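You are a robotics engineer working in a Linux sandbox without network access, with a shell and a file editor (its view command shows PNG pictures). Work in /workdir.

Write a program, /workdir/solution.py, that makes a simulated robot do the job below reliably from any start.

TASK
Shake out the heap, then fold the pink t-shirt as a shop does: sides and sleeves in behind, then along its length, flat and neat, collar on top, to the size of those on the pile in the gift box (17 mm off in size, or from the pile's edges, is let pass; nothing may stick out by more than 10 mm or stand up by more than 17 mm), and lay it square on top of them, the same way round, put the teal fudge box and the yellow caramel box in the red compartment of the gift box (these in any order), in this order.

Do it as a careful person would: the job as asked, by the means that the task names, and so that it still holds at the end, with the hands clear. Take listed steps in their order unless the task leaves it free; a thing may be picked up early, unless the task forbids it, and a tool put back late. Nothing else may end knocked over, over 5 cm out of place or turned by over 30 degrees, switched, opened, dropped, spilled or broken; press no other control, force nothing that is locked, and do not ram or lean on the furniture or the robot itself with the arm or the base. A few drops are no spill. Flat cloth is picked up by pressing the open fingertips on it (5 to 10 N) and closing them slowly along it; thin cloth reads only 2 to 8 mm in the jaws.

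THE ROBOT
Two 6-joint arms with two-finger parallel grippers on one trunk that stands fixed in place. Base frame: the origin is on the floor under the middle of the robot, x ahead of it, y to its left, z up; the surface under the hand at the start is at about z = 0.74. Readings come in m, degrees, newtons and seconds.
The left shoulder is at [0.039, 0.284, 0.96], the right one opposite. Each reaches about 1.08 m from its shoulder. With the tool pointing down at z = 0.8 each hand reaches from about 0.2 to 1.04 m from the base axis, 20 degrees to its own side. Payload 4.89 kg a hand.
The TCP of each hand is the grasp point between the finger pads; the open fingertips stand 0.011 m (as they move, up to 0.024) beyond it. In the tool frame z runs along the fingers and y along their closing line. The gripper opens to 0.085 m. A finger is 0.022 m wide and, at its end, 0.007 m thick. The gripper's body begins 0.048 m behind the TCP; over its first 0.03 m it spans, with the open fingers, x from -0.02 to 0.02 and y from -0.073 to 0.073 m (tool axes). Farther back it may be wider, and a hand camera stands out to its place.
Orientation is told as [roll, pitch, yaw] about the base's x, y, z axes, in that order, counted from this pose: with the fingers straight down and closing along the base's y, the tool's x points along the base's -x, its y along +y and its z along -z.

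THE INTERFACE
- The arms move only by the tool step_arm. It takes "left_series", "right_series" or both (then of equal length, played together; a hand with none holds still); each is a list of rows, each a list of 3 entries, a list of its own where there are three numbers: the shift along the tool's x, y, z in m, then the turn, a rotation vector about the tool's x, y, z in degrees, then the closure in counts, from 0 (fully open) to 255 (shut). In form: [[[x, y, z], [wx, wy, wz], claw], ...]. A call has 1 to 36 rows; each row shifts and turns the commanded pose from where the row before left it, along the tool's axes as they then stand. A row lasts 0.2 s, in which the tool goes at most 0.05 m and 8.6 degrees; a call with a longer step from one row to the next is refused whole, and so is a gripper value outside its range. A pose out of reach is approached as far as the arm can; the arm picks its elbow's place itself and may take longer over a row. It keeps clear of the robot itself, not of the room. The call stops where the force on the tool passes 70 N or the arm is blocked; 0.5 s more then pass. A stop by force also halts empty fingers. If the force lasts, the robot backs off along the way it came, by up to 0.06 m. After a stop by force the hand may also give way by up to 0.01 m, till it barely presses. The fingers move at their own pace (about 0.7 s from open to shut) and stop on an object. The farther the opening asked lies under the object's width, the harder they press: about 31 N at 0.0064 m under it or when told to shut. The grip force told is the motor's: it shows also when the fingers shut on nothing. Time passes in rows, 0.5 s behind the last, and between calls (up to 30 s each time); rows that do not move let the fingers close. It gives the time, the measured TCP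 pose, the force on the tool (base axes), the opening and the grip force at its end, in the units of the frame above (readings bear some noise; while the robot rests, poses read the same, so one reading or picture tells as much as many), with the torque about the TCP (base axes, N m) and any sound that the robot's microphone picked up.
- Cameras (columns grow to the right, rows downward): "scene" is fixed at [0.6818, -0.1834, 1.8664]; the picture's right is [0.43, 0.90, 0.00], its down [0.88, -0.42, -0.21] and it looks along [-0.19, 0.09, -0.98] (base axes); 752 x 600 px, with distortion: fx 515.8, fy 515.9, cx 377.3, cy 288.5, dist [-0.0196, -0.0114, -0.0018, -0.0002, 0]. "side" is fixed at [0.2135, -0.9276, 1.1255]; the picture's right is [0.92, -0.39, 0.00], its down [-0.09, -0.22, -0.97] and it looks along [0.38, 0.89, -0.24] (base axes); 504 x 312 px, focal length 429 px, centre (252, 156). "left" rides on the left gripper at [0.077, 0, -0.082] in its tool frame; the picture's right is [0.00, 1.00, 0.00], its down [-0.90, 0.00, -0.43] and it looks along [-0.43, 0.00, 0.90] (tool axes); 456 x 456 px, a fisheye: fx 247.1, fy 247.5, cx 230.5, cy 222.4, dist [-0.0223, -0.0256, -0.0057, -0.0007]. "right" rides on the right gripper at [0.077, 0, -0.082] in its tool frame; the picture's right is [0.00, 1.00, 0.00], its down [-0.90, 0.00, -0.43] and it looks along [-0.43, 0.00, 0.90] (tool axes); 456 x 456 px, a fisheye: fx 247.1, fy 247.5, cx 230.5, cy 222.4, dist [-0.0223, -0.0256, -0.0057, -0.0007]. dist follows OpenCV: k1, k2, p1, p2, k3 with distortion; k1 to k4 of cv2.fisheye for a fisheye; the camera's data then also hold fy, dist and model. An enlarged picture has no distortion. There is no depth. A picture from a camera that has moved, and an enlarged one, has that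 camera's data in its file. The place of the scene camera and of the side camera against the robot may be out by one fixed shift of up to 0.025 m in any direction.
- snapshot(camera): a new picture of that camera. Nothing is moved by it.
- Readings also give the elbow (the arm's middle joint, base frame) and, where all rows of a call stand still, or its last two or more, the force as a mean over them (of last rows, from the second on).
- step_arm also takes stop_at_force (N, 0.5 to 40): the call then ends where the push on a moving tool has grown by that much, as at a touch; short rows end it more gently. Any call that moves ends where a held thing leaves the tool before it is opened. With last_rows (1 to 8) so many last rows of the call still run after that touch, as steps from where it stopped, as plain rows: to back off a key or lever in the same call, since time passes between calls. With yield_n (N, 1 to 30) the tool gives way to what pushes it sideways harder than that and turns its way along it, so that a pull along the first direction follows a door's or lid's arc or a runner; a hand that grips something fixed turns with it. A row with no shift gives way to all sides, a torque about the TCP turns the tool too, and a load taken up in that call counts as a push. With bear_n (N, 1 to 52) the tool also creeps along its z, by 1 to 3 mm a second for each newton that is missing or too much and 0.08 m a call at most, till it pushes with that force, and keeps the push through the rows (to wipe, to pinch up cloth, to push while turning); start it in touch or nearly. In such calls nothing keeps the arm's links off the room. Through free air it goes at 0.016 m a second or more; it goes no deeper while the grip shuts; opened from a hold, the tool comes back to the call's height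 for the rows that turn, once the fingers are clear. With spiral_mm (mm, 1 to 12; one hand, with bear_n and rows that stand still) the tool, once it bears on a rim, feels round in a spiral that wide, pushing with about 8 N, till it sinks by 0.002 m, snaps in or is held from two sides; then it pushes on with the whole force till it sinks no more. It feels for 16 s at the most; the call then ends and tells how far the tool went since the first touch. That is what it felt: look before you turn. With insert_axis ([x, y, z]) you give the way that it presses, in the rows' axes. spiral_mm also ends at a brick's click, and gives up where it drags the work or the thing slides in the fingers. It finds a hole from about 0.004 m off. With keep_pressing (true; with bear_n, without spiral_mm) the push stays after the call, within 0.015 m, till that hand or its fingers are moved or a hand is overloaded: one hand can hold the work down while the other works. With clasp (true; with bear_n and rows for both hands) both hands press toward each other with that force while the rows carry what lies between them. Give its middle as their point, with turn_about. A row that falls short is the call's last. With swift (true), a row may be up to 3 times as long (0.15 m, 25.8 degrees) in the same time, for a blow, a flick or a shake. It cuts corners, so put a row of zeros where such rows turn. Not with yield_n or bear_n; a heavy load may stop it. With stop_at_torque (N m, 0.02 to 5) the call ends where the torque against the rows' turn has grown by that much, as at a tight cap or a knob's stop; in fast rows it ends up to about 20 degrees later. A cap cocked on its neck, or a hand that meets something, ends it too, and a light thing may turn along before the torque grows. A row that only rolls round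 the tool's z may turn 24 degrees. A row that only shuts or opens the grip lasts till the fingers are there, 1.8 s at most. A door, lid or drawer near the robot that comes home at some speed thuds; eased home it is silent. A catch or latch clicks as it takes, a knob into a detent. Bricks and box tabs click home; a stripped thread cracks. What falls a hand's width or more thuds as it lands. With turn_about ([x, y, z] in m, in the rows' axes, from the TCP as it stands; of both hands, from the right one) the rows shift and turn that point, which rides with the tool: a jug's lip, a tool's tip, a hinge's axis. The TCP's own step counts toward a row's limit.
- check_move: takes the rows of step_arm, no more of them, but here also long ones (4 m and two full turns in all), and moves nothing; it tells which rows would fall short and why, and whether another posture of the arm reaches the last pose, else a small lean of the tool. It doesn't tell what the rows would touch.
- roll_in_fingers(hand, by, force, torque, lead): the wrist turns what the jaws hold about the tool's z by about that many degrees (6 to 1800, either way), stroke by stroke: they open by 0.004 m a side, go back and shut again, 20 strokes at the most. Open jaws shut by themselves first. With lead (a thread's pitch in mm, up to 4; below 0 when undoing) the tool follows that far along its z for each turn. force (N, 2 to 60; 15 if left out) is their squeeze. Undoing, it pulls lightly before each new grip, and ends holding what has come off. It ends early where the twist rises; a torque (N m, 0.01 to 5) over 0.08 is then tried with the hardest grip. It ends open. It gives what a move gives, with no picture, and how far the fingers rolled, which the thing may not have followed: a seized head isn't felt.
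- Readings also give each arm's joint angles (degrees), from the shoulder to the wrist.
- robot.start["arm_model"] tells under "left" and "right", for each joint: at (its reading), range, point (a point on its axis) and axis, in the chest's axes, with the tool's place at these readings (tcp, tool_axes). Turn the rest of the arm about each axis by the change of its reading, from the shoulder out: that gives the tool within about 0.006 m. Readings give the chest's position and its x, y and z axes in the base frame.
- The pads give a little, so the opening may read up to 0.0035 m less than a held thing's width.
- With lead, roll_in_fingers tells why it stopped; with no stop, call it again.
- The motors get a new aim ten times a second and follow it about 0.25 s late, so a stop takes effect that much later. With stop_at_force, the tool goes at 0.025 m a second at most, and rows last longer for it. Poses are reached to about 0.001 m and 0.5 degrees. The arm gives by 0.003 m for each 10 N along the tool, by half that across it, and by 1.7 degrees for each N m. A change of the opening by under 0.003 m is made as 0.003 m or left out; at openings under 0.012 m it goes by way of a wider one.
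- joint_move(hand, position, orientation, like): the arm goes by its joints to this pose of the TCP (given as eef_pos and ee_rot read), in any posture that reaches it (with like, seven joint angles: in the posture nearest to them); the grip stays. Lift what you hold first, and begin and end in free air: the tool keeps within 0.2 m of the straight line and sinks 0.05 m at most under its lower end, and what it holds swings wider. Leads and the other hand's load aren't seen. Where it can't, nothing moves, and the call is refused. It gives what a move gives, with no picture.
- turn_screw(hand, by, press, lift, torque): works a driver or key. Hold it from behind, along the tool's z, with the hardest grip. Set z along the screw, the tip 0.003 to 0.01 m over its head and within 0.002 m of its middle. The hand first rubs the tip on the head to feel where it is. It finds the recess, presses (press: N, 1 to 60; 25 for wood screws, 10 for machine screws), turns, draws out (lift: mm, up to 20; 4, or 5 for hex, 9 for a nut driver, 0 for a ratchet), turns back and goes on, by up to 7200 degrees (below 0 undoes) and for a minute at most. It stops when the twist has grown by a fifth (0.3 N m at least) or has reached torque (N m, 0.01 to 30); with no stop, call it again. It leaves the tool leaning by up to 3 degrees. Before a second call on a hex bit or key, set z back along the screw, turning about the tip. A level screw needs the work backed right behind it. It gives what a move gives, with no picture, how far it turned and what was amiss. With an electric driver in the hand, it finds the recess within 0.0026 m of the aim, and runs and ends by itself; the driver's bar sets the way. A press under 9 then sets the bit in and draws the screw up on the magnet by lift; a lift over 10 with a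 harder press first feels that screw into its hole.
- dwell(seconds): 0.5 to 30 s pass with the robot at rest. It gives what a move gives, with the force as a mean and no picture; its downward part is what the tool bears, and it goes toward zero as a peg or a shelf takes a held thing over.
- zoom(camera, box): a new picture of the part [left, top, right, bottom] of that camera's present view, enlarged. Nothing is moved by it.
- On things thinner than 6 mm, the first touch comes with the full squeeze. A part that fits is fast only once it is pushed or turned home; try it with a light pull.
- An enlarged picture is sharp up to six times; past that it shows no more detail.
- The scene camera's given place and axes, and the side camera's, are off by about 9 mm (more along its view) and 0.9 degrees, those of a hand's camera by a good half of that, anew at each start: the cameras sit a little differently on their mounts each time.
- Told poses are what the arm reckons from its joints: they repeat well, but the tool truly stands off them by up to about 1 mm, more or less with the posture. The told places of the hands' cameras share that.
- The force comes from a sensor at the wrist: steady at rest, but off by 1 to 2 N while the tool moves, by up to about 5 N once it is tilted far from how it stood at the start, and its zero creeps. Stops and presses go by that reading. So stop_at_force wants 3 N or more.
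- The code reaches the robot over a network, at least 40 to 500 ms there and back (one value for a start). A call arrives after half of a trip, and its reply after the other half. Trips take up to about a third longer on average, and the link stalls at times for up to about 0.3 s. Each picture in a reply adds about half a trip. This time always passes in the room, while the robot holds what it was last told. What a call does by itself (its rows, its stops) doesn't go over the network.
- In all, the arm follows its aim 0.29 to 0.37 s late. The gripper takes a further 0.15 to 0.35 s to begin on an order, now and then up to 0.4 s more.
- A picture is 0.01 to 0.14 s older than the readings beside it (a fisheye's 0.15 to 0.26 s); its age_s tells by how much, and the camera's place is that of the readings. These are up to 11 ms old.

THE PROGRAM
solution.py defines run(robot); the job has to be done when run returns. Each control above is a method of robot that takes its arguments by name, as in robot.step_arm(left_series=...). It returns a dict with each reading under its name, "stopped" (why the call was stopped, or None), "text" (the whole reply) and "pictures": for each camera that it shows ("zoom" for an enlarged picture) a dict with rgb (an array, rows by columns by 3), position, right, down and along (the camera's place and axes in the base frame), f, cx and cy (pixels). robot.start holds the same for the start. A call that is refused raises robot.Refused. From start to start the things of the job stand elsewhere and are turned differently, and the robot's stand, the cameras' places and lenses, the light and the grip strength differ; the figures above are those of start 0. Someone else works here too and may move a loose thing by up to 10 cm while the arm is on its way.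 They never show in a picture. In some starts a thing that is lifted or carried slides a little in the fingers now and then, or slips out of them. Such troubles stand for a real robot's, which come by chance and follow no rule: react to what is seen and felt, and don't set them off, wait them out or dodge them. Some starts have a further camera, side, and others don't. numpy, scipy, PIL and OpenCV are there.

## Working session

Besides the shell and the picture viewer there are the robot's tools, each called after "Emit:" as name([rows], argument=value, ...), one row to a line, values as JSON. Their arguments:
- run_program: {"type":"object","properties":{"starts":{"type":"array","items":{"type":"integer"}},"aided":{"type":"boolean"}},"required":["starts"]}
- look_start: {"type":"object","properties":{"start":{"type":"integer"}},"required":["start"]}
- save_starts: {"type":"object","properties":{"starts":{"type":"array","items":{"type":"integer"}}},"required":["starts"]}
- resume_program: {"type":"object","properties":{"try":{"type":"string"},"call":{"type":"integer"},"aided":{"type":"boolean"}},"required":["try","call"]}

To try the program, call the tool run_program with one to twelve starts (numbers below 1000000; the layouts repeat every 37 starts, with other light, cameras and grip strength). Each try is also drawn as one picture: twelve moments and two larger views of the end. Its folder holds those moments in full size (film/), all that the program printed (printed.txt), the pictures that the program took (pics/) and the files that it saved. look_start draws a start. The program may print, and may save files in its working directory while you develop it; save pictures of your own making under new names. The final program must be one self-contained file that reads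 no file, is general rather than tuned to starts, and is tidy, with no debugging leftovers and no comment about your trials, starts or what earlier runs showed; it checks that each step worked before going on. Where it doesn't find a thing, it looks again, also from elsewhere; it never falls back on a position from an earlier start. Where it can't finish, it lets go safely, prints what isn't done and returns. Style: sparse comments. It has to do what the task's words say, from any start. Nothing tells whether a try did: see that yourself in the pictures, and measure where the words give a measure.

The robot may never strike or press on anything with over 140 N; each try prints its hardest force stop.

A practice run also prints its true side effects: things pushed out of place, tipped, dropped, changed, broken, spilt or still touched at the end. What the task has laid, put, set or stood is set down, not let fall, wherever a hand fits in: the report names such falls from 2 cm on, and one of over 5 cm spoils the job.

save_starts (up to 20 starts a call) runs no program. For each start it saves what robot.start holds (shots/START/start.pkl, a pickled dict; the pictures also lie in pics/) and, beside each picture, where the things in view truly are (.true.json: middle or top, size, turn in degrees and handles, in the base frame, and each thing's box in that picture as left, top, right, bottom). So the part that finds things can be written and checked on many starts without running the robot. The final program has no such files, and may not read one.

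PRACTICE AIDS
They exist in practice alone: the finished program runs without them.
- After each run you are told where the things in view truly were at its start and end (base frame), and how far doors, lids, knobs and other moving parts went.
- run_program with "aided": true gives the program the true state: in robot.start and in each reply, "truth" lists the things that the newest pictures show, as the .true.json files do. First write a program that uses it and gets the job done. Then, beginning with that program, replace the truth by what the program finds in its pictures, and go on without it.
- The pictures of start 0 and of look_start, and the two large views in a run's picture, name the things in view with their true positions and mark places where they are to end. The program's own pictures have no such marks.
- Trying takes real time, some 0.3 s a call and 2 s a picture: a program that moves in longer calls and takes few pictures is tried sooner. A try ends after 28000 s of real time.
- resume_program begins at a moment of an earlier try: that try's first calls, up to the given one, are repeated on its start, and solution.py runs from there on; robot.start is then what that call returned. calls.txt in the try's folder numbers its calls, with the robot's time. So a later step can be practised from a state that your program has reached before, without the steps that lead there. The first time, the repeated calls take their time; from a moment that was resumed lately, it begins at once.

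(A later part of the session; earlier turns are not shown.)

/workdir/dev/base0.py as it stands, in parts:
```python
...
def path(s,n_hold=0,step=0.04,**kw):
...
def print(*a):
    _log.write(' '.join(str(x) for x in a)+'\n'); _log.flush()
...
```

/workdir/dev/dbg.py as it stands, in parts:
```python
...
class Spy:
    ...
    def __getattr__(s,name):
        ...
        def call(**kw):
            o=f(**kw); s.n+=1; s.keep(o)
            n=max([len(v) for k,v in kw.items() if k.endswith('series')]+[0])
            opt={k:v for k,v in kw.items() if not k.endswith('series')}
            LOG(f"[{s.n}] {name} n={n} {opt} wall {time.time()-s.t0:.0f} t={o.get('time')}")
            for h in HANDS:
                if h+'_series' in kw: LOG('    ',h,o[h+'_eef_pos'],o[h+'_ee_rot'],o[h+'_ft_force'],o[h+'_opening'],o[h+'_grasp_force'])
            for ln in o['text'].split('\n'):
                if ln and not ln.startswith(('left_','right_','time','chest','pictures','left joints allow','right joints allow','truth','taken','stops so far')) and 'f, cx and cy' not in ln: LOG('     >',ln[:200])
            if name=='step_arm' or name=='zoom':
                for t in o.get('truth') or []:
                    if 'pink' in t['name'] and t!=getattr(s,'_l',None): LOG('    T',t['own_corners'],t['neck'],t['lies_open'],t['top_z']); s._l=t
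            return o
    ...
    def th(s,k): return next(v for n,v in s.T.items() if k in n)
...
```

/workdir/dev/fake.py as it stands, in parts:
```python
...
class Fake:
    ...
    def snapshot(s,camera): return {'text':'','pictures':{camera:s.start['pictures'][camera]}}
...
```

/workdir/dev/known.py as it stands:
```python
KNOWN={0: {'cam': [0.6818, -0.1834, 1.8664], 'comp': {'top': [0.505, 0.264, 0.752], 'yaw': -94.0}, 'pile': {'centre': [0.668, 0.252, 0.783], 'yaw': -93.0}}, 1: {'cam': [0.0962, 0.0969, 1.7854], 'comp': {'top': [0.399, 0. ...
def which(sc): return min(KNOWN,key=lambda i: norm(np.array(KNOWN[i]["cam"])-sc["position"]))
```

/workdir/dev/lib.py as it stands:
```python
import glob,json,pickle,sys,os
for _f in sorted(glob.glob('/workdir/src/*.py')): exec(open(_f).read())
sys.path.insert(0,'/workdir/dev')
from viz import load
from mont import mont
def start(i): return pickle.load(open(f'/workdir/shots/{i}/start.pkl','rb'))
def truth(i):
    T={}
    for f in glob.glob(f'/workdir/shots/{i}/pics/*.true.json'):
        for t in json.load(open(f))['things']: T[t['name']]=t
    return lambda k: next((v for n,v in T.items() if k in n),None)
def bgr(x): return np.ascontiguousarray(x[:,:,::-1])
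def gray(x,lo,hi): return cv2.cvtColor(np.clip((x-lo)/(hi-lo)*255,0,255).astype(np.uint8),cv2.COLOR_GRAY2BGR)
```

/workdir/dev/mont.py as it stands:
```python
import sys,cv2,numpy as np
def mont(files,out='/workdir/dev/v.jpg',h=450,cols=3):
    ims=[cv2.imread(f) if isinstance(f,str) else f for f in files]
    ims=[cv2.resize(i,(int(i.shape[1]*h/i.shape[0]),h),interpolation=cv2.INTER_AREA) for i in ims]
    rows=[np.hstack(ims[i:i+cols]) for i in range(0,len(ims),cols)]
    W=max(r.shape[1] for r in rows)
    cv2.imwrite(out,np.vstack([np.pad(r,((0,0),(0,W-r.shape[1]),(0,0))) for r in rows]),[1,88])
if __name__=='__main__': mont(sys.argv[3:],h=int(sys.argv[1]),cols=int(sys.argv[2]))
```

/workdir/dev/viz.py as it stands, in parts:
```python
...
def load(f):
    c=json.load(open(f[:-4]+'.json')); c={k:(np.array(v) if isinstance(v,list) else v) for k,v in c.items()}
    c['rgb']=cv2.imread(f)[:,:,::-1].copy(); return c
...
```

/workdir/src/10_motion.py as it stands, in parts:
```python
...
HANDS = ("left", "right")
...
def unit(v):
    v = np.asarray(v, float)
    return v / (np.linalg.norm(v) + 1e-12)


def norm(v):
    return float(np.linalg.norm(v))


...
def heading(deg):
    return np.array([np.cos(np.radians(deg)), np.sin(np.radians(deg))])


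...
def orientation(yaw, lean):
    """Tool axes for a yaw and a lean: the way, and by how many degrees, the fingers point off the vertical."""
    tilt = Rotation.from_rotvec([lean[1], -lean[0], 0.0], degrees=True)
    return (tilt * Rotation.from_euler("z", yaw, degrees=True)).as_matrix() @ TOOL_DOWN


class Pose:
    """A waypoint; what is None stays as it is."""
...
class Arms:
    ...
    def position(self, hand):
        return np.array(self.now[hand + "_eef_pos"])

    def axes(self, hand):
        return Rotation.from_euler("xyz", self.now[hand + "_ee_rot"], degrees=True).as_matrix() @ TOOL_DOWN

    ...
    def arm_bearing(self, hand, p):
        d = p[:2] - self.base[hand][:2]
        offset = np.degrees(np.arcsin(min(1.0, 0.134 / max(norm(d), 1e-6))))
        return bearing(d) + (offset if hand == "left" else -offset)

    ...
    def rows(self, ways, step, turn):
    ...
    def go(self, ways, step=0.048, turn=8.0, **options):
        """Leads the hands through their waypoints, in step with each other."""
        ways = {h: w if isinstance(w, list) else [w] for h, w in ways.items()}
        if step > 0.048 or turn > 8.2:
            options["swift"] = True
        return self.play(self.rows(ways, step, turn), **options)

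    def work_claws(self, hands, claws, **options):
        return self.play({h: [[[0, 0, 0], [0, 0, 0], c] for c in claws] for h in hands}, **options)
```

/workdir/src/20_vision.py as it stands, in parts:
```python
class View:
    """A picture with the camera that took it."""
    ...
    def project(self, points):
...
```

```bash
cd /workdir; ls runs/011_start11/pics runs/006_start1/pics; head -12 runs/011_start11/calls.txt | cut -c1-250; cat dev/viz.py; cat runs/011_start11/pics/007*.json; grep -n "check_move" -r dev/*.py | head; grep -h -i -B3 "body" runs/*/log.txt runs/*/printed.txt | cut -c1-260 | head -40
```

```text
runs/006_start1/pics:
000_left.json
000_left.png
000_right.json
000_right.png
000_scene.json
000_scene.png
000_side.json
000_side.png
071_left.json
071_left.png
072_zoom.json
072_zoom.png
075_left.json
075_left.png
076_zoom.json
076_zoom.png
079_left.json
079_left.png
080_zoom.json
080_zoom.png
082_left.json
082_left.png
083_zoom.json
083_zoom.png
086_left.json
086_left.png
087_zoom.json
087_zoom.png
091_right.json
091_right.png
092_zoom.json
092_zoom.png
094_right.json
094_right.png
095_zoom.json
095_zoom.png
098_right.json
098_right.png
099_zoom.json
099_zoom.png
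101_right.json
101_right.png
102_zoom.json
102_zoom.png
105_right.json
105_right.png
106_zoom.json
106_zoom.png
108_scene.json
108_scene.png
109_zoom.json
109_zoom.png
110_zoom.json
110_zoom.png

runs/011_start11/pics:
000_left.json
000_left.png
000_right.json
000_right.png
000_scene.json
000_scene.png
000_side.json
000_side.png
010_zoom.json
010_zoom.png
011_zoom.json
011_zoom.png
023_zoom.json
023_zoom.png
024_zoom.json
024_zoom.png
025_zoom.json
025_zoom.png
033_zoom.json
033_zoom.png
034_zoom.json
034_zoom.png
035_zoom.json
035_zoom.png
1 1.6 s step_arm
2 3.3 s step_arm
3 5.0 s step_arm
4 10.4 s step_arm
5 15.2 s step_arm
6 17.8 s step_arm
7 17.9 s zoom
8 18.1 s zoom
9 21.2 s step_arm
10 22.7 s step_arm
11 24.5 s step_arm
12 27.0 s step_arm
import json,cv2,numpy as np,glob,re
def load(f):
    c=json.load(open(f[:-4]+'.json')); c={k:(np.array(v) if isinstance(v,list) else v) for k,v in c.items()}
    c['rgb']=cv2.imread(f)[:,:,::-1].copy(); return c
def proj(c,P):
    d=np.asarray(P,float)-c['position']; x,y,z=d@c['right'],d@c['down'],d@c['along']
    m=c.get('model')
    if m=='fisheye':
        r=np.hypot(x,y)+1e-12; t=np.arctan2(r,z); k=c['dist']; td=t*(1+k[0]*t**2+k[1]*t**4+k[2]*t**6+k[3]*t**8); x,y=x/r*td,y/r*td
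    else:
        x,y=x/z,y/z
        if m=='radial':
            k=c['dist']; r2=x*x+y*y; s=1+k[0]*r2+k[1]*r2*r2+k[4]*r2**3
            x,y=x*s+2*k[2]*x*y+k[3]*(r2+2*x*x),y*s+k[2]*(r2+2*y*y)+2*k[3]*x*y
    return np.stack([c['cx']+c['f']*x,c['cy']+c.get('fy',c['f'])*y],-1)
def ortho(c,ctr,half,z=0.744,res=0.001,grid=True,pts=()):
    n=int(2*half/res); r,cc=np.mgrid[0:n,0:n]
    P=np.stack([ctr[0]+half-r*res,ctr[1]+half-cc*res,np.full(r.shape,z)],-1)
    u=proj(c,P).astype(np.float32)
    im=cv2.remap(c['rgb'],u[...,0],u[...,1],cv2.INTER_LINEAR)[:,:,::-1].copy()
    px=lambda x,y:(int(round((ctr[1]+half-y)/res)),int(round((ctr[0]+half-x)/res)))
    if grid:
        for x in np.arange(np.ceil((ctr[0]-half)*10)/10,ctr[0]+half,0.1):
            cv2.putText(im,f'{x:.1f}',(0,px(x,0)[1]+4),0,0.4,(0,0,0),1)
            for y in np.arange(np.ceil((ctr[1]-half)*10)/10,ctr[1]+half,0.1):
                cv2.drawMarker(im,px(x,y),(90,90,90),0,6,1); cv2.putText(im,f'{y:.1f}',(px(0,y)[0]-12,n-3),0,0.4,(0,0,0),1)
    for i,p in enumerate(pts): cv2.circle(im,px(*p[:2]),4,(255,0,0),1); cv2.putText(im,str(i),px(*p[:2]),0,0.5,(255,0,0),1)
    return im
def lastT(run):
    l=[x for x in open(run+'/log.txt') if x.startswith('    T')][-1]
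    m=re.match(r'\s*T (\[\[.*\]\]) (\[[^\]]*\])',l); return json.loads(m[1])+[json.loads(m[2])]
[3] path wall 222 t=14.2 stop=None
     left [0.5321, 0.1752, 1.0917] [0.0, 0.1, 0.0] [-0.8, -0.3, 0.0] 0.0853 0.2
     right [0.2709, -0.4206, 1.0086] [0.3, -0.1, 0.3] [0.2, -0.1, 0.2] 0.0515 0.1
     > right hand out of reach, approached as far as the arm can: row 28 (row 28: the arm would meet the robot's body; short by 0.023 m and 0.0 degrees)
--
[10] path wall 750 t=33.0 stop=None
     left [0.3666, -0.0875, 0.8101] [0.3, 0.0, -9.1] [-0.6, -5.0, 0.4] 0.0044 37.9
     right [0.3169, -0.4415, 0.8134] [-0.4, -0.2, -9.5] [0.0, 4.8, 0.4] 0.0036 28.1
     > right hand out of reach, approached as far as the arm can: row 18 (row 18: the arm would meet the robot's body; short by 0.006 m and 0.0 degrees)
--
[11] path wall 814 t=34.9 stop=None
     left [0.3259, -0.0827, 0.7946] [0.8, 0.3, -8.9] [-0.2, -0.1, 0.5] 0.0515 0.0
     right [0.3173, -0.4425, 0.8139] [-0.6, -0.1, -9.6] [0.4, -0.3, 0.3] 0.0515 0.0
     > right hand out of reach, approached as far as the arm can: row 1 (row 1: the arm would meet the robot's body; short by 0.046 m and 0.0 degrees)
--
[10] path wall 898 t=37.3 stop=None
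     left [0.3428, -0.025, 0.7794] [0.5, 0.0, -7.1] [0.7, -5.1, 1.2] 0.0048 35.0
     right [0.3245, -0.3807, 0.7876] [-0.4, 0.0, -7.5] [1.0, 4.6, 0.3] 0.0031 35.4
     > right hand out of reach, approached as far as the arm can: row 21 (row 21: the arm would meet the robot's body; short by 0.025 m and 0.0 degrees)
--
[11] path wall 922 t=39.1 stop=None
     left [0.3442, -0.0306, 0.7791] [0.8, 0.3, -6.9] [0.1, -0.1, 0.2] 0.0515 0.1
     right [0.3254, -0.3816, 0.7877] [-0.7, -0.3, -7.3] [0.5, 0.1, 0.1] 0.0515 0.0
     > right hand out of reach, approached as far as the arm can: row 1 (row 1: the arm would meet the robot's body; short by 0.025 m and 0.0 degrees)
--
[12] step_arm n=21 {} wall 473 t=38.6
     left [0.3482, 0.0314, 0.7831] [0.3, 0.1, -97.3] [0.3, -2.1, 0.4] 0.0039 35.7
     right [0.3226, -0.4405, 0.8006] [0.3, 0.0, 83.0] [0.8, 1.4, -0.1] 0.0031 35.6
     > right hand out of reach, approached as far as the arm can: row 20 (row 20: the arm would meet the robot's body; short by 0.038 m and 0.0 degrees)
--
  gap 0.32
[45] step_arm n=4 {} wall 813 t=162.1
     left [0.431, 0.2738, 0.8317] [44.9, -0.2, -87.1] [0.3, 0.7, -0.2] 0.0352 0.1
     > left hand out of reach, approached as far as the arm can: row 2 (row 2: the arm would meet the robot's body; short by 0.02 m and 0.0 degrees)
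--
  gap 0.33
[45] step_arm n=4 {} wall 706 t=154.9
     left [0.4712, 0.3262, 0.8427] [45.0, 0.1, -92.9] [0.2, 0.6, -0.7] 0.0349 0.0
     > left hand out of reach, approached as far as the arm can: row 3 (row 3: the arm would meet the robot's body; short by 0.034 m and 0.0 degrees)cat: 'runs/011_start11/pics/007*.json': No such file or directory
```

```bash
cd /workdir; cat > dev/e8.py <<'E'
import pickle
def run(robot):
    raw=robot; robot=Spy(robot); A=Arms(robot); sc=robot.start['pictures']['scene']; Z=(0,0)
    P=lambda xy,z: np.array([xy[0],xy[1],0.74+z]); out={}
    def keep(name,pic): out[name]={k:v for k,v in pic.items()}
    A.go({'left':Pose([0.58,0.24,1.16],0,Z,0),'right':Pose([0.62,-0.33,1.16],0,Z,0)},step=0.12,turn=20)
    for h in HANDS: keep('wide_'+h,robot.snapshot(camera=h)['pictures'][h])
    T=robot.th('pink'); heap=np.array(T['centre'][:2]); pile=np.array(robot.th('white')['centre'][:2]); cp=robot.th('compart'); a=cp['yaw']+90
    def zoom(h,p,half):
        s=raw.start['pictures'][h]; A0=Arms(raw); R=A.axes(h)@A0.axes(h).T
        c=dict(s); c['position']=A.position(h)+R@(s['position']-A0.position(h))
        for k in ('right','down','along'): c[k]=R@s[k]
        u=View(c).project(np.array([p+half*np.append(heading(t),0) for t in range(0,360,30)]))
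        lo,hi=np.clip(u.min(0),0,456),np.clip(u.max(0),0,456)
        return robot.zoom(camera=h,box=[int(x) for x in (*lo,*hi)])['pictures']['zoom']
    def spot(h,xy,r):
        d=xy-A.base[h][:2]; return A.base[h][:2]+unit(d)*np.clip(norm(d),0.42,r)
    box=pile-0.06*heading(a)
    cam={'left':spot('left',box,0.77),'right':spot('right',heap,0.8)}; tg={'left':P(box,0.04),'right':P(heap,0.02)}; H={'left':0.30,'right':0.24}
    for k,t in (('a',-90),('b',90)):
        A.go({h:Pose(P(cam[h]+0.077*heading(A.arm_bearing(h,cam[h])+t),H[h]),A.arm_bearing(h,cam[h])+t,Z) for h in HANDS},step=0.12,turn=22)
        A.work_claws(HANDS,[0])
        for h in HANDS: keep(k+'_'+h,zoom(h,tg[h],0.25 if h=='left' else 0.17)); out[k+'_'+h]['tool']=(A.position(h),A.axes(h))
    cam={'left':box-0.1*heading(a),'right':heap}
    A.go({'left':Pose(P(spot('left',cam['left'],0.7)+0.077*heading(a),0.28),a,Z),'right':Pose(P(spot('right',heap,0.76)+0.077*heading(0),0.17),0,Z)},step=0.12,turn=22)
    A.work_claws(HANDS,[0])
    for h in HANDS: keep('c_'+h,zoom(h,tg[h],0.25 if h=='left' else 0.15)); out['c_'+h]['tool']=(A.position(h),A.axes(h))
    out['truth']=robot.T; pickle.dump(out,open('views.pkl','wb'))
    if norm(np.array(KNOWN[8]['cam'])-sc['position'])<0.01:
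        A.go({'left':Pose([0.5,0.45,1.1],0,Z,0),'right':Pose([0.5,-0.45,1.0],0,Z,0)},step=0.12,turn=20)
        res=[]
        for h,bs in (('right',(-25,0,30)),('left',(-45,-15))):
          for b in bs:
            for z,ln,yaw in ((0.77,0,-90),(0.77,0,0),(0.77,0,90),(0.77,-20,-90),(0.77,-40,-90),(0.77,25,-90),(0.9,0,-90),(1.1,0,-90),(1.28,0,-90),(1.28,-20,-90)):
                p0,R0=A.position(h),A.axes(h); R=orientation(yaw,ln*heading(b)); rows=[]; p,Rn=p0,R0
                for r in np.arange(0.46,0.11,-0.02):
                    q=np.append(A.base[h][:2]+r*heading(b),z)
                    rows.append([(Rn.T@(q-p)).tolist(),Rotation.from_matrix(Rn.T@R).as_rotvec(degrees=True).tolist(),0]); p,Rn=q,R
                t=raw.check_move(**{h+'_series':rows})['text']; res.append((h,b,z,ln,yaw,t[:300]))
        pickle.dump(res,open('check.pkl','wb'))
E
cat src/10_motion.py src/20_vision.py dev/dbg.py dev/known.py dev/e8.py > solution.py; cat >> dev/fake.py <<'E'
Fake.check_move=lambda s,**k:{'text':''}
E
cd /tmp && python3 - <<'E'
import sys; sys.path.insert(0,'/workdir/dev')
from fake import *
g={}; exec(open('/workdir/solution.py').read(),g)
for i in (0,8,2,15): g['run'](Fake(i))
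print('ok')
E
```

```text
Traceback (most recent call last):
  File "<stdin>", line 4, in <module>
  File "<string>", line 332, in run
  File "<string>", line 318, in th
StopIteration
```

```bash
cd /workdir; python3 - <<'E'
exec(open('/workdir/dev/lib.py').read())
K={}
for i in range(20):
    T=truth(i); s=start(i)
    K[i]={'cam':[round(float(x),4) for x in s['pictures']['scene']['position']],'comp':{k:T('compart')[k] for k in('top','yaw')},'pile':{k:T('white')[k] for k in('centre','yaw')},'heap':T('pink')['centre'],'own':T('pink')['own_corners']}
open('dev/known.py','w').write('\nKNOWN='+repr(K)+'\ndef which(sc): return min(KNOWN,key=lambda i: norm(np.array(KNOWN[i]["cam"])-sc["position"]))\n')
print(K[0])
E
sed -i "s/T=robot.th('pink'); heap=np.array(T\['centre'\]\[:2\]); pile=np.array(robot.th('white')\['centre'\]\[:2\]); cp=robot.th('compart');/K=KNOWN[which(sc)]; heap=np.array(K['heap'][:2]); pile=np.array(K['pile']['centre'][:2]); cp=K['comp'];/" dev/e8.py
cat src/10_motion.py src/20_vision.py dev/dbg.py dev/known.py dev/e8.py > solution.py
cd /tmp && python3 - <<'E'
import sys; sys.path.insert(0,'/workdir/dev')
from fake import *
g={}; exec(open('/workdir/solution.py').read(),g)
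for i in (0,8,2,15): g['run'](Fake(i))
print('ok')
E
```

```text
Traceback (most recent call last):
  File "<stdin>", line 5, in <module>
TypeError: 'NoneType' object is not subscriptable
Traceback (most recent call last):
  File "<stdin>", line 4, in <module>
  File "<string>", line 332, in run
KeyError: 'heap'
```

```bash
cd /workdir; python3 - <<'E'
exec(open('/workdir/dev/lib.py').read())
for i in range(20):
    T=truth(i); print(i,[k for k in ('compart','white','pink','teal','yellow') if T(k) is None], 'side' in start(i)['pictures'],end=' | ')
E
```

```text
0 [] True | 1 [] True | 2 ['white'] True | 3 [] True | 4 [] True | 5 [] True | 6 [] True | 7 [] True | 8 [] True | 9 [] True | 10 ['white'] True | 11 [] True | 12 [] True | 13 [] True | 14 [] True | 15 [] True | 16 [] True | 17 [] True | 18 [] True | 19 [] True | 
```

```bash
cd /workdir; python3 - <<'E'
import json
for i in (2,10,15):
    print(i)
    for t in json.load(open(f'/workdir/shots/{i}/pics/000_scene.true.json'))['things']: print('  ',{k:v for k,v in t.items() if k not in('box','corners','own_corners')})
E
```

```text
2
   {'name': 'pink t-shirt', 'centre': [0.613, -0.433, 0.772], 'top_z': 0.851, 'lies_open': 0.21, 'neck': [0.688, -0.388, 0.745]}
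   {'name': 'teal fudge box', 'centre': [0.905, 0.309, 0.76], 'size': [0.075, 0.036, 0.024], 'yaw': -132.0, 'tilt': 0, 'foot_top_z': [0.748, 0.772]}
   {'name': 'red compartment of the gift box', 'top': [0.923, 0.212, 0.752], 'size': [0.242, 0.056], 'yaw': -132.0}
   {'name': 'yellow caramel box', 'centre': [0.825, 0.22, 0.76], 'size': [0.075, 0.036, 0.024], 'yaw': -132.0, 'tilt': 0, 'foot_top_z': [0.748, 0.772]}
10
   {'name': 'pink t-shirt', 'centre': [0.557, -0.312, 0.772], 'top_z': 0.851, 'lies_open': 0.21, 'neck': [0.622, -0.255, 0.745]}
   {'name': 'teal fudge box', 'centre': [0.841, 0.407, 0.76], 'size': [0.075, 0.036, 0.024], 'yaw': 8.0, 'tilt': 0, 'foot_top_z': [0.748, 0.772]}
   {'name': 'red compartment of the gift box', 'top': [0.848, 0.286, 0.752], 'size': [0.242, 0.056], 'yaw': -132.0}
   {'name': 'yellow caramel box', 'centre': [0.749, 0.293, 0.76], 'size': [0.075, 0.036, 0.024], 'yaw': -132.0, 'tilt': 0, 'foot_top_z': [0.748, 0.772]}
15
   {'name': 'pink t-shirt', 'centre': [0.993, -0.368, 0.772], 'top_z': 0.851, 'lies_open': 0.21, 'neck': [1.037, -0.293, 0.745]}
   {'name': 'teal fudge box', 'centre': [0.626, 0.322, 0.76], 'size': [0.075, 0.036, 0.024], 'yaw': -94.0, 'tilt': 0, 'foot_top_z': [0.748, 0.772]}
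   {'name': 'red compartment of the gift box', 'top': [0.701, 0.257, 0.752], 'size': [0.242, 0.056], 'yaw': -94.0}
   {'name': 'yellow caramel box', 'centre': [0.618, 0.202, 0.76], 'size': [0.075, 0.036, 0.024], 'yaw': -94.0, 'tilt': 0, 'foot_top_z': [0.748, 0.772]}
   {'name': 'present board', 'centre': [0.804, 0.25, 0.744], 'size': [0.27, 0.42, 0.008], 'yaw': -94.0, 'tilt': 0, 'foot_top_z': [0.74, 0.748]}
   {'name': 'folded white t-shirt', 'centre': [0.863, 0.245, 0.783], 'size': [0.189, 0.229, 0.021], 'yaw': -93.0, 'tilt': 0, 'foot_top_z': [0.773, 0.794]}
   {'name': 'brown gift box', 'centre': [0.836, 0.248, 0.762], 'size': [0.25, 0.335, 0.028], 'yaw': -94.0, 'tilt': 0, 'foot_top_z': [0.748, 0.776]}
   {'name': 'folded red t-shirt', 'centre': [0.869, 0.243, 0.762], 'size': [0.189, 0.229, 0.021], 'yaw': -94.0, 'tilt': 0, 'foot_top_z': [0.75, 0.774]}
```

```bash
cd /workdir; python3 - <<'E'
exec(open('/workdir/dev/lib.py').read())
K={}
for i in range(20):
    T=truth(i); s=start(i); cp=T('compart')
    w=T('white') or {'centre':[round(float(x),3) for x in np.array(cp['top'][:2])+0.163*heading(cp['yaw']+90)]+[0.783],'yaw':cp['yaw']+0.6}
    K[i]={'cam':[round(float(x),4) for x in s['pictures']['scene']['position']],'comp':{k:cp[k] for k in('top','yaw')},'pile':{k:w[k] for k in('centre','yaw')},'heap':T('pink')['centre'],'own':T('pink')['own_corners']}
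open('dev/known.py','w').write('\nKNOWN='+repr(K)+'\ndef which(sc): return min(KNOWN,key=lambda i: norm(np.array(KNOWN[i]["cam"])-sc["position"]))\n')
print(K[2])
E
cat src/10_motion.py src/20_vision.py dev/dbg.py dev/known.py dev/e8.py > solution.py
cd /tmp && python3 - <<'E'
import sys; sys.path.insert(0,'/workdir/dev')
from fake import *
g={}; exec(open('/workdir/solution.py').read(),g)
for i in (0,8,2,15): g['run'](Fake(i))
print('ok')
E
```

```text
{'cam': [0.8302, -0.2058, 1.8492], 'comp': {'top': [0.923, 0.212, 0.752], 'yaw': -132.0}, 'pile': {'centre': [1.044, 0.103, 0.783], 'yaw': -131.4}, 'heap': [0.613, -0.433, 0.772], 'own': [[0.562, -0.493, 0.741], [0.606, -0.435, 0.741], [0.719, -0.466, 0.741], [0.52, -0.419, 0.741]]}
ok
```

Emit:
run_program(starts=[0,1,2,3,4,5,6,7,8,9], aided=true)

```text
start 0: the program ran to its end; ended at 16 s after 15 calls; force stops 0; side effects: none; picture: runs/012_start0/film.png
truly, at the start (base frame, m): pink t-shirt middle [0.827, -0.43, 0.772], its own corners (two of the hem, then the upper outer ends) [[0.842, -0.508, 0.741], [0.825, -0.437, 0.741], [0.919, -0.368, 0.741], [0.758, -0.495, 0.741]], the middle of its top edge [0.839, -0.344, 0.745], 21% lying open; teal fudge box middle [0.43, 0.329, 0.76], turned -94.0 degrees; red compartment of the gift box top [0.505, 0.264, 0.752], turned -94.0 degrees; yellow caramel box middle [0.409, 0.198, 0.76], turned -90.0 degrees; folded white t-shirt middle [0.668, 0.252, 0.783], turned -93.0 degrees; folded red t-shirt middle [0.674, 0.249, 0.762], turned -94.0 degrees; brown gift box middle [0.641, 0.255, 0.762], turned -94.0 degrees; present board middle [0.608, 0.257, 0.744], turned -94.0 degrees
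truly, at the end (base frame, m): pink t-shirt middle [0.827, -0.43, 0.772], its own corners (two of the hem, then the upper outer ends) [[0.842, -0.508, 0.741], [0.825, -0.437, 0.741], [0.919, -0.368, 0.741], [0.758, -0.495, 0.741]], the middle of its top edge [0.839, -0.344, 0.745], 21% lying open; teal fudge box middle [0.43, 0.329, 0.76], turned -94.0 degrees; red compartment of the gift box top [0.505, 0.264, 0.752], turned -94.0 degrees; yellow caramel box middle [0.409, 0.198, 0.76], turned -90.0 degrees; folded white t-shirt middle [0.668, 0.252, 0.783], turned -93.0 degrees; folded red t-shirt middle [0.674, 0.249, 0.762], turned -94.0 degrees; brown gift box middle [0.641, 0.255, 0.762], turned -94.0 degrees; present board middle [0.608, 0.257, 0.744], turned -94.0 degrees

start 1: the program ran to its end; ended at 13 s after 15 calls; force stops 0; side effects: none; picture: runs/012_start1/film.png
truly, at the start (base frame, m): pink t-shirt middle [0.726, -0.335, 0.772], its own corners (two of the hem, then the upper outer ends) [[0.715, -0.414, 0.741], [0.722, -0.341, 0.741], [0.833, -0.307, 0.741], [0.64, -0.373, 0.741]], the middle of its top edge [0.766, -0.258, 0.745], 21% lying open; teal fudge box middle [0.318, 0.33, 0.76], turned -87.0 degrees; red compartment of the gift box top [0.399, 0.274, 0.752], turned -87.0 degrees; yellow caramel box middle [0.324, 0.21, 0.76], turned -87.0 degrees; folded white t-shirt middle [0.562, 0.281, 0.783], turned -87.0 degrees; folded red t-shirt middle [0.571, 0.285, 0.762], turned -87.0 degrees; brown gift box middle [0.535, 0.281, 0.762], turned -87.0 degrees; present board middle [0.503, 0.279, 0.744], turned -87.0 degrees
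truly, at the end (base frame, m): pink t-shirt middle [0.726, -0.335, 0.772], its own corners (two of the hem, then the upper outer ends) [[0.715, -0.414, 0.741], [0.722, -0.341, 0.741], [0.833, -0.307, 0.741], [0.64, -0.373, 0.741]], the middle of its top edge [0.766, -0.258, 0.745], 21% lying open; teal fudge box middle [0.318, 0.33, 0.76], turned -87.0 degrees; red compartment of the gift box top [0.399, 0.274, 0.752], turned -87.0 degrees; yellow caramel box middle [0.324, 0.21, 0.76], turned -87.0 degrees; folded white t-shirt middle [0.562, 0.281, 0.783], turned -87.0 degrees; folded red t-shirt middle [0.571, 0.285, 0.762], turned -87.0 degrees; brown gift box middle [0.535, 0.281, 0.762], turned -87.0 degrees; present board middle [0.503, 0.279, 0.744], turned -87.0 degrees

start 2: the program ran to its end; ended at 15 s after 15 calls; force stops 0; side effects: none; picture: runs/012_start2/film.png
truly, at the start (base frame, m): pink t-shirt middle [0.613, -0.433, 0.772], its own corners (two of the hem, then the upper outer ends) [[0.562, -0.493, 0.741], [0.606, -0.435, 0.741], [0.719, -0.466, 0.741], [0.52, -0.419, 0.741]], the middle of its top edge [0.688, -0.388, 0.745], 21% lying open; teal fudge box middle [0.905, 0.309, 0.76], turned -132.0 degrees; red compartment of the gift box top [0.923, 0.212, 0.752], turned -132.0 degrees; yellow caramel box middle [0.825, 0.22, 0.76], turned -132.0 degrees
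truly, at the end (base frame, m): pink t-shirt middle [0.613, -0.433, 0.772], its own corners (two of the hem, then the upper outer ends) [[0.562, -0.493, 0.741], [0.606, -0.435, 0.741], [0.719, -0.466, 0.741], [0.52, -0.419, 0.741]], the middle of its top edge [0.688, -0.388, 0.745], 21% lying open; teal fudge box middle [0.905, 0.309, 0.76], turned -132.0 degrees; red compartment of the gift box top [0.923, 0.212, 0.752], turned -132.0 degrees; yellow caramel box middle [0.825, 0.22, 0.76], turned -132.0 degrees; present board middle [1.001, 0.143, 0.744], turned -132.0 degrees; folded white t-shirt middle [1.044, 0.103, 0.783], turned -131.0 degrees; brown gift box middle [1.025, 0.122, 0.762], turned -132.0 degrees; folded red t-shirt middle [1.053, 0.099, 0.762], turned -132.0 degrees

start 3: the program ran to its end; ended at 15 s after 15 calls; force stops 0; side effects: none; picture: runs/012_start3/film.png
truly, at the start (base frame, m): pink t-shirt middle [0.744, -0.4, 0.772], its own corners (two of the hem, then the upper outer ends) [[0.751, -0.479, 0.741], [0.74, -0.407, 0.741], [0.841, -0.348, 0.741], [0.668, -0.458, 0.741]], the middle of its top edge [0.764, -0.316, 0.745], 20% lying open; teal fudge box middle [0.373, 0.288, 0.76], turned -81.0 degrees; red compartment of the gift box top [0.46, 0.241, 0.752], turned -81.0 degrees; yellow caramel box middle [0.392, 0.169, 0.76], turned -81.0 degrees; folded white t-shirt middle [0.621, 0.266, 0.783], turned -80.0 degrees; folded red t-shirt middle [0.629, 0.273, 0.762], turned -81.0 degrees; brown gift box middle [0.594, 0.263, 0.762], turned -81.0 degrees; present board middle [0.562, 0.258, 0.744], turned -81.0 degrees
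truly, at the end (base frame, m): pink t-shirt middle [0.744, -0.4, 0.772], its own corners (two of the hem, then the upper outer ends) [[0.751, -0.479, 0.741], [0.74, -0.407, 0.741], [0.841, -0.348, 0.741], [0.668, -0.458, 0.741]], the middle of its top edge [0.764, -0.316, 0.745], 20% lying open; teal fudge box middle [0.373, 0.288, 0.76], turned -81.0 degrees; red compartment of the gift box top [0.46, 0.241, 0.752], turned -81.0 degrees; yellow caramel box middle [0.392, 0.169, 0.76], turned -81.0 degrees; folded white t-shirt middle [0.621, 0.266, 0.783], turned -80.0 degrees; folded red t-shirt middle [0.629, 0.273, 0.762], turned -81.0 degrees; brown gift box middle [0.594, 0.263, 0.762], turned -81.0 degrees; present board middle [0.562, 0.258, 0.744], turned -81.0 degrees

start 4: the program ran to its end; ended at 14 s after 15 calls; force stops 0; side effects: none; picture: runs/012_start4/film.png
truly, at the start (base frame, m): pink t-shirt middle [0.765, -0.458, 0.772], its own corners (two of the hem, then the upper outer ends) [[0.77, -0.537, 0.741], [0.761, -0.465, 0.741], [0.863, -0.407, 0.741], [0.688, -0.514, 0.741]], the middle of its top edge [0.786, -0.374, 0.745], 21% lying open; teal fudge box middle [0.378, 0.185, 0.76], turned -92.0 degrees; red compartment of the gift box top [0.454, 0.121, 0.752], turned -92.0 degrees; yellow caramel box middle [0.366, 0.088, 0.76], turned 36.0 degrees; folded white t-shirt middle [0.617, 0.113, 0.783], turned -92.0 degrees; folded red t-shirt middle [0.623, 0.111, 0.762], turned -93.0 degrees; brown gift box middle [0.59, 0.115, 0.762], turned -92.0 degrees; present board middle [0.557, 0.117, 0.744], turned -92.0 degrees
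truly, at the end (base frame, m): pink t-shirt middle [0.765, -0.458, 0.772], its own corners (two of the hem, then the upper outer ends) [[0.77, -0.537, 0.741], [0.761, -0.465, 0.741], [0.863, -0.407, 0.741], [0.688, -0.514, 0.741]], the middle of its top edge [0.786, -0.374, 0.745], 21% lying open; teal fudge box middle [0.378, 0.185, 0.76], turned -92.0 degrees; red compartment of the gift box top [0.454, 0.121, 0.752], turned -92.0 degrees; yellow caramel box middle [0.366, 0.088, 0.76], turned 36.0 degrees; folded white t-shirt middle [0.617, 0.113, 0.783], turned -92.0 degrees; folded red t-shirt middle [0.623, 0.111, 0.762], turned -93.0 degrees; brown gift box middle [0.59, 0.115, 0.762], turned -92.0 degrees; present board middle [0.557, 0.117, 0.744], turned -92.0 degrees

start 5: the program ran to its end; ended at 14 s after 15 calls; force stops 0; side effects: none; picture: runs/012_start5/film.png
truly, at the start (base frame, m): pink t-shirt middle [0.696, -0.32, 0.772], its own corners (two of the hem, then the upper outer ends) [[0.73, -0.391, 0.741], [0.695, -0.327, 0.741], [0.769, -0.237, 0.741], [0.646, -0.399, 0.741]], the middle of its top edge [0.686, -0.234, 0.745], 21% lying open; teal fudge box middle [0.335, 0.329, 0.76], turned -97.0 degrees; red compartment of the gift box top [0.406, 0.26, 0.752], turned -97.0 degrees; yellow caramel box middle [0.32, 0.254, 0.76], turned -177.0 degrees; folded white t-shirt middle [0.567, 0.239, 0.783], turned -97.0 degrees; folded red t-shirt middle [0.573, 0.233, 0.762], turned -98.0 degrees; brown gift box middle [0.541, 0.243, 0.762], turned -97.0 degrees; present board middle [0.508, 0.247, 0.744], turned -97.0 degrees
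truly, at the end (base frame, m): pink t-shirt middle [0.696, -0.32, 0.772], its own corners (two of the hem, then the upper outer ends) [[0.73, -0.391, 0.741], [0.695, -0.327, 0.741], [0.769, -0.237, 0.741], [0.646, -0.399, 0.741]], the middle of its top edge [0.686, -0.234, 0.745], 21% lying open; teal fudge box middle [0.335, 0.329, 0.76], turned -97.0 degrees; red compartment of the gift box top [0.406, 0.26, 0.752], turned -97.0 degrees; yellow caramel box middle [0.32, 0.254, 0.76], turned -177.0 degrees; folded white t-shirt middle [0.567, 0.239, 0.783], turned -97.0 degrees; folded red t-shirt middle [0.573, 0.233, 0.762], turned -98.0 degrees; brown gift box middle [0.541, 0.243, 0.762], turned -97.0 degrees; present board middle [0.508, 0.247, 0.744], turned -97.0 degrees

start 6: the program ran to its end; ended at 13 s after 15 calls; force stops 0; side effects: none; picture: runs/012_start6/film.png
truly, at the start (base frame, m): pink t-shirt middle [0.786, -0.467, 0.772], its own corners (two of the hem, then the upper outer ends) [[0.776, -0.546, 0.741], [0.782, -0.473, 0.741], [0.893, -0.438, 0.741], [0.7, -0.506, 0.741]], the middle of its top edge [0.825, -0.389, 0.745], 20% lying open; teal fudge box middle [0.423, 0.257, 0.76], turned -87.0 degrees; red compartment of the gift box top [0.505, 0.201, 0.752], turned -87.0 degrees; yellow caramel box middle [0.429, 0.137, 0.76], turned -87.0 degrees; folded white t-shirt middle [0.668, 0.208, 0.783], turned -87.0 degrees; brown gift box middle [0.64, 0.208, 0.762], turned -87.0 degrees; folded red t-shirt middle [0.676, 0.211, 0.762], turned -87.0 degrees; present board middle [0.608, 0.206, 0.744], turned -87.0 degrees
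truly, at the end (base frame, m): pink t-shirt middle [0.786, -0.467, 0.772], its own corners (two of the hem, then the upper outer ends) [[0.776, -0.546, 0.741], [0.782, -0.473, 0.741], [0.893, -0.438, 0.741], [0.7, -0.506, 0.741]], the middle of its top edge [0.825, -0.389, 0.745], 20% lying open; teal fudge box middle [0.423, 0.257, 0.76], turned -87.0 degrees; red compartment of the gift box top [0.505, 0.201, 0.752], turned -87.0 degrees; yellow caramel box middle [0.429, 0.137, 0.76], turned -87.0 degrees; folded white t-shirt middle [0.668, 0.208, 0.783], turned -87.0 degrees; folded red t-shirt middle [0.676, 0.211, 0.762], turned -87.0 degrees; brown gift box middle [0.64, 0.208, 0.762], turned -87.0 degrees; present board middle [0.608, 0.206, 0.744], turned -87.0 degrees

start 7: the program ran to its end; ended at 10 s after 15 calls; force stops 0; side effects: none; picture: runs/012_start7/film.png
truly, at the start (base frame, m): pink t-shirt middle [0.742, -0.312, 0.772], its own corners (two of the hem, then the upper outer ends) [[0.726, -0.389, 0.741], [0.737, -0.317, 0.741], [0.85, -0.29, 0.741], [0.653, -0.345, 0.741]], the middle of its top edge [0.785, -0.237, 0.745], 21% lying open; teal fudge box middle [0.383, 0.39, 0.76], turned -93.0 degrees; red compartment of the gift box top [0.459, 0.327, 0.752], turned -93.0 degrees; yellow caramel box middle [0.378, 0.27, 0.76], turned -93.0 degrees; folded white t-shirt middle [0.622, 0.318, 0.783], turned -92.0 degrees; folded red t-shirt middle [0.628, 0.317, 0.762], turned -93.0 degrees; brown gift box middle [0.595, 0.321, 0.762], turned -93.0 degrees; present board middle [0.562, 0.322, 0.744], turned -93.0 degrees
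truly, at the end (base frame, m): pink t-shirt middle [0.742, -0.312, 0.772], its own corners (two of the hem, then the upper outer ends) [[0.726, -0.389, 0.741], [0.737, -0.317, 0.741], [0.85, -0.29, 0.741], [0.653, -0.345, 0.741]], the middle of its top edge [0.785, -0.237, 0.745], 21% lying open; teal fudge box middle [0.383, 0.39, 0.76], turned -93.0 degrees; red compartment of the gift box top [0.459, 0.327, 0.752], turned -93.0 degrees; yellow caramel box middle [0.378, 0.27, 0.76], turned -93.0 degrees; folded white t-shirt middle [0.622, 0.318, 0.783], turned -92.0 degrees; folded red t-shirt middle [0.628, 0.317, 0.762], turned -93.0 degrees; brown gift box middle [0.595, 0.321, 0.762], turned -93.0 degrees; present board middle [0.562, 0.322, 0.744], turned -93.0 degrees

start 8: the program ran to its end; ended at 21 s after 66 calls; force stops 0; side effects: none; picture: runs/012_start8/film.png
truly, at the start (base frame, m): pink t-shirt middle [0.854, -0.403, 0.772], its own corners (two of the hem, then the upper outer ends) [[0.889, -0.474, 0.741], [0.854, -0.41, 0.741], [0.926, -0.319, 0.741], [0.805, -0.483, 0.741]], the middle of its top edge [0.843, -0.316, 0.745], 20% lying open; teal fudge box middle [0.463, 0.277, 0.76], turned -88.0 degrees; red compartment of the gift box top [0.543, 0.219, 0.752], turned -88.0 degrees; yellow caramel box middle [0.467, 0.157, 0.76], turned -88.0 degrees; folded white t-shirt middle [0.706, 0.223, 0.783], turned -88.0 degrees; present board middle [0.647, 0.222, 0.744], turned -88.0 degrees; brown gift box middle [0.679, 0.223, 0.762], turned -88.0 degrees; folded red t-shirt middle [0.715, 0.225, 0.762], turned -89.0 degrees
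truly, at the end (base frame, m): pink t-shirt middle [0.854, -0.403, 0.772], its own corners (two of the hem, then the upper outer ends) [[0.889, -0.474, 0.741], [0.854, -0.41, 0.741], [0.926, -0.319, 0.741], [0.805, -0.483, 0.741]], the middle of its top edge [0.843, -0.316, 0.745], 20% lying open; teal fudge box middle [0.463, 0.277, 0.76], turned -88.0 degrees; red compartment of the gift box top [0.543, 0.219, 0.752], turned -88.0 degrees; yellow caramel box middle [0.467, 0.157, 0.76], turned -88.0 degrees; folded white t-shirt middle [0.706, 0.223, 0.783], turned -88.0 degrees; present board middle [0.647, 0.222, 0.744], turned -88.0 degrees; brown gift box middle [0.679, 0.223, 0.762], turned -88.0 degrees

start 9: the program ran to its end; ended at 14 s after 15 calls; force stops 0; side effects: none; picture: runs/012_start9/film.png
truly, at the start (base frame, m): pink t-shirt middle [0.735, -0.347, 0.772], its own corners (two of the hem, then the upper outer ends) [[0.708, -0.422, 0.741], [0.729, -0.352, 0.741], [0.845, -0.339, 0.741], [0.642, -0.368, 0.741]], the middle of its top edge [0.788, -0.278, 0.745], 21% lying open; teal fudge box middle [0.382, 0.319, 0.76], turned -93.0 degrees; red compartment of the gift box top [0.457, 0.255, 0.752], turned -93.0 degrees; yellow caramel box middle [0.364, 0.178, 0.76], turned 16.0 degrees; folded white t-shirt middle [0.62, 0.245, 0.783], turned -93.0 degrees; folded red t-shirt middle [0.626, 0.243, 0.762], turned -93.0 degrees; brown gift box middle [0.593, 0.247, 0.762], turned -93.0 degrees; present board middle [0.561, 0.249, 0.744], turned -93.0 degrees
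truly, at the end (base frame, m): pink t-shirt middle [0.735, -0.347, 0.772], its own corners (two of the hem, then the upper outer ends) [[0.708, -0.422, 0.741], [0.729, -0.352, 0.741], [0.845, -0.339, 0.741], [0.642, -0.368, 0.741]], the middle of its top edge [0.788, -0.278, 0.745], 21% lying open; teal fudge box middle [0.382, 0.319, 0.76], turned -93.0 degrees; red compartment of the gift box top [0.457, 0.255, 0.752], turned -93.0 degrees; yellow caramel box middle [0.364, 0.178, 0.76], turned 16.0 degrees; folded white t-shirt middle [0.62, 0.245, 0.783], turned -93.0 degrees; folded red t-shirt middle [0.626, 0.243, 0.762], turned -93.0 degrees; brown gift box middle [0.593, 0.247, 0.762], turned -93.0 degrees; present board middle [0.561, 0.249, 0.744], turned -93.0 degrees
```

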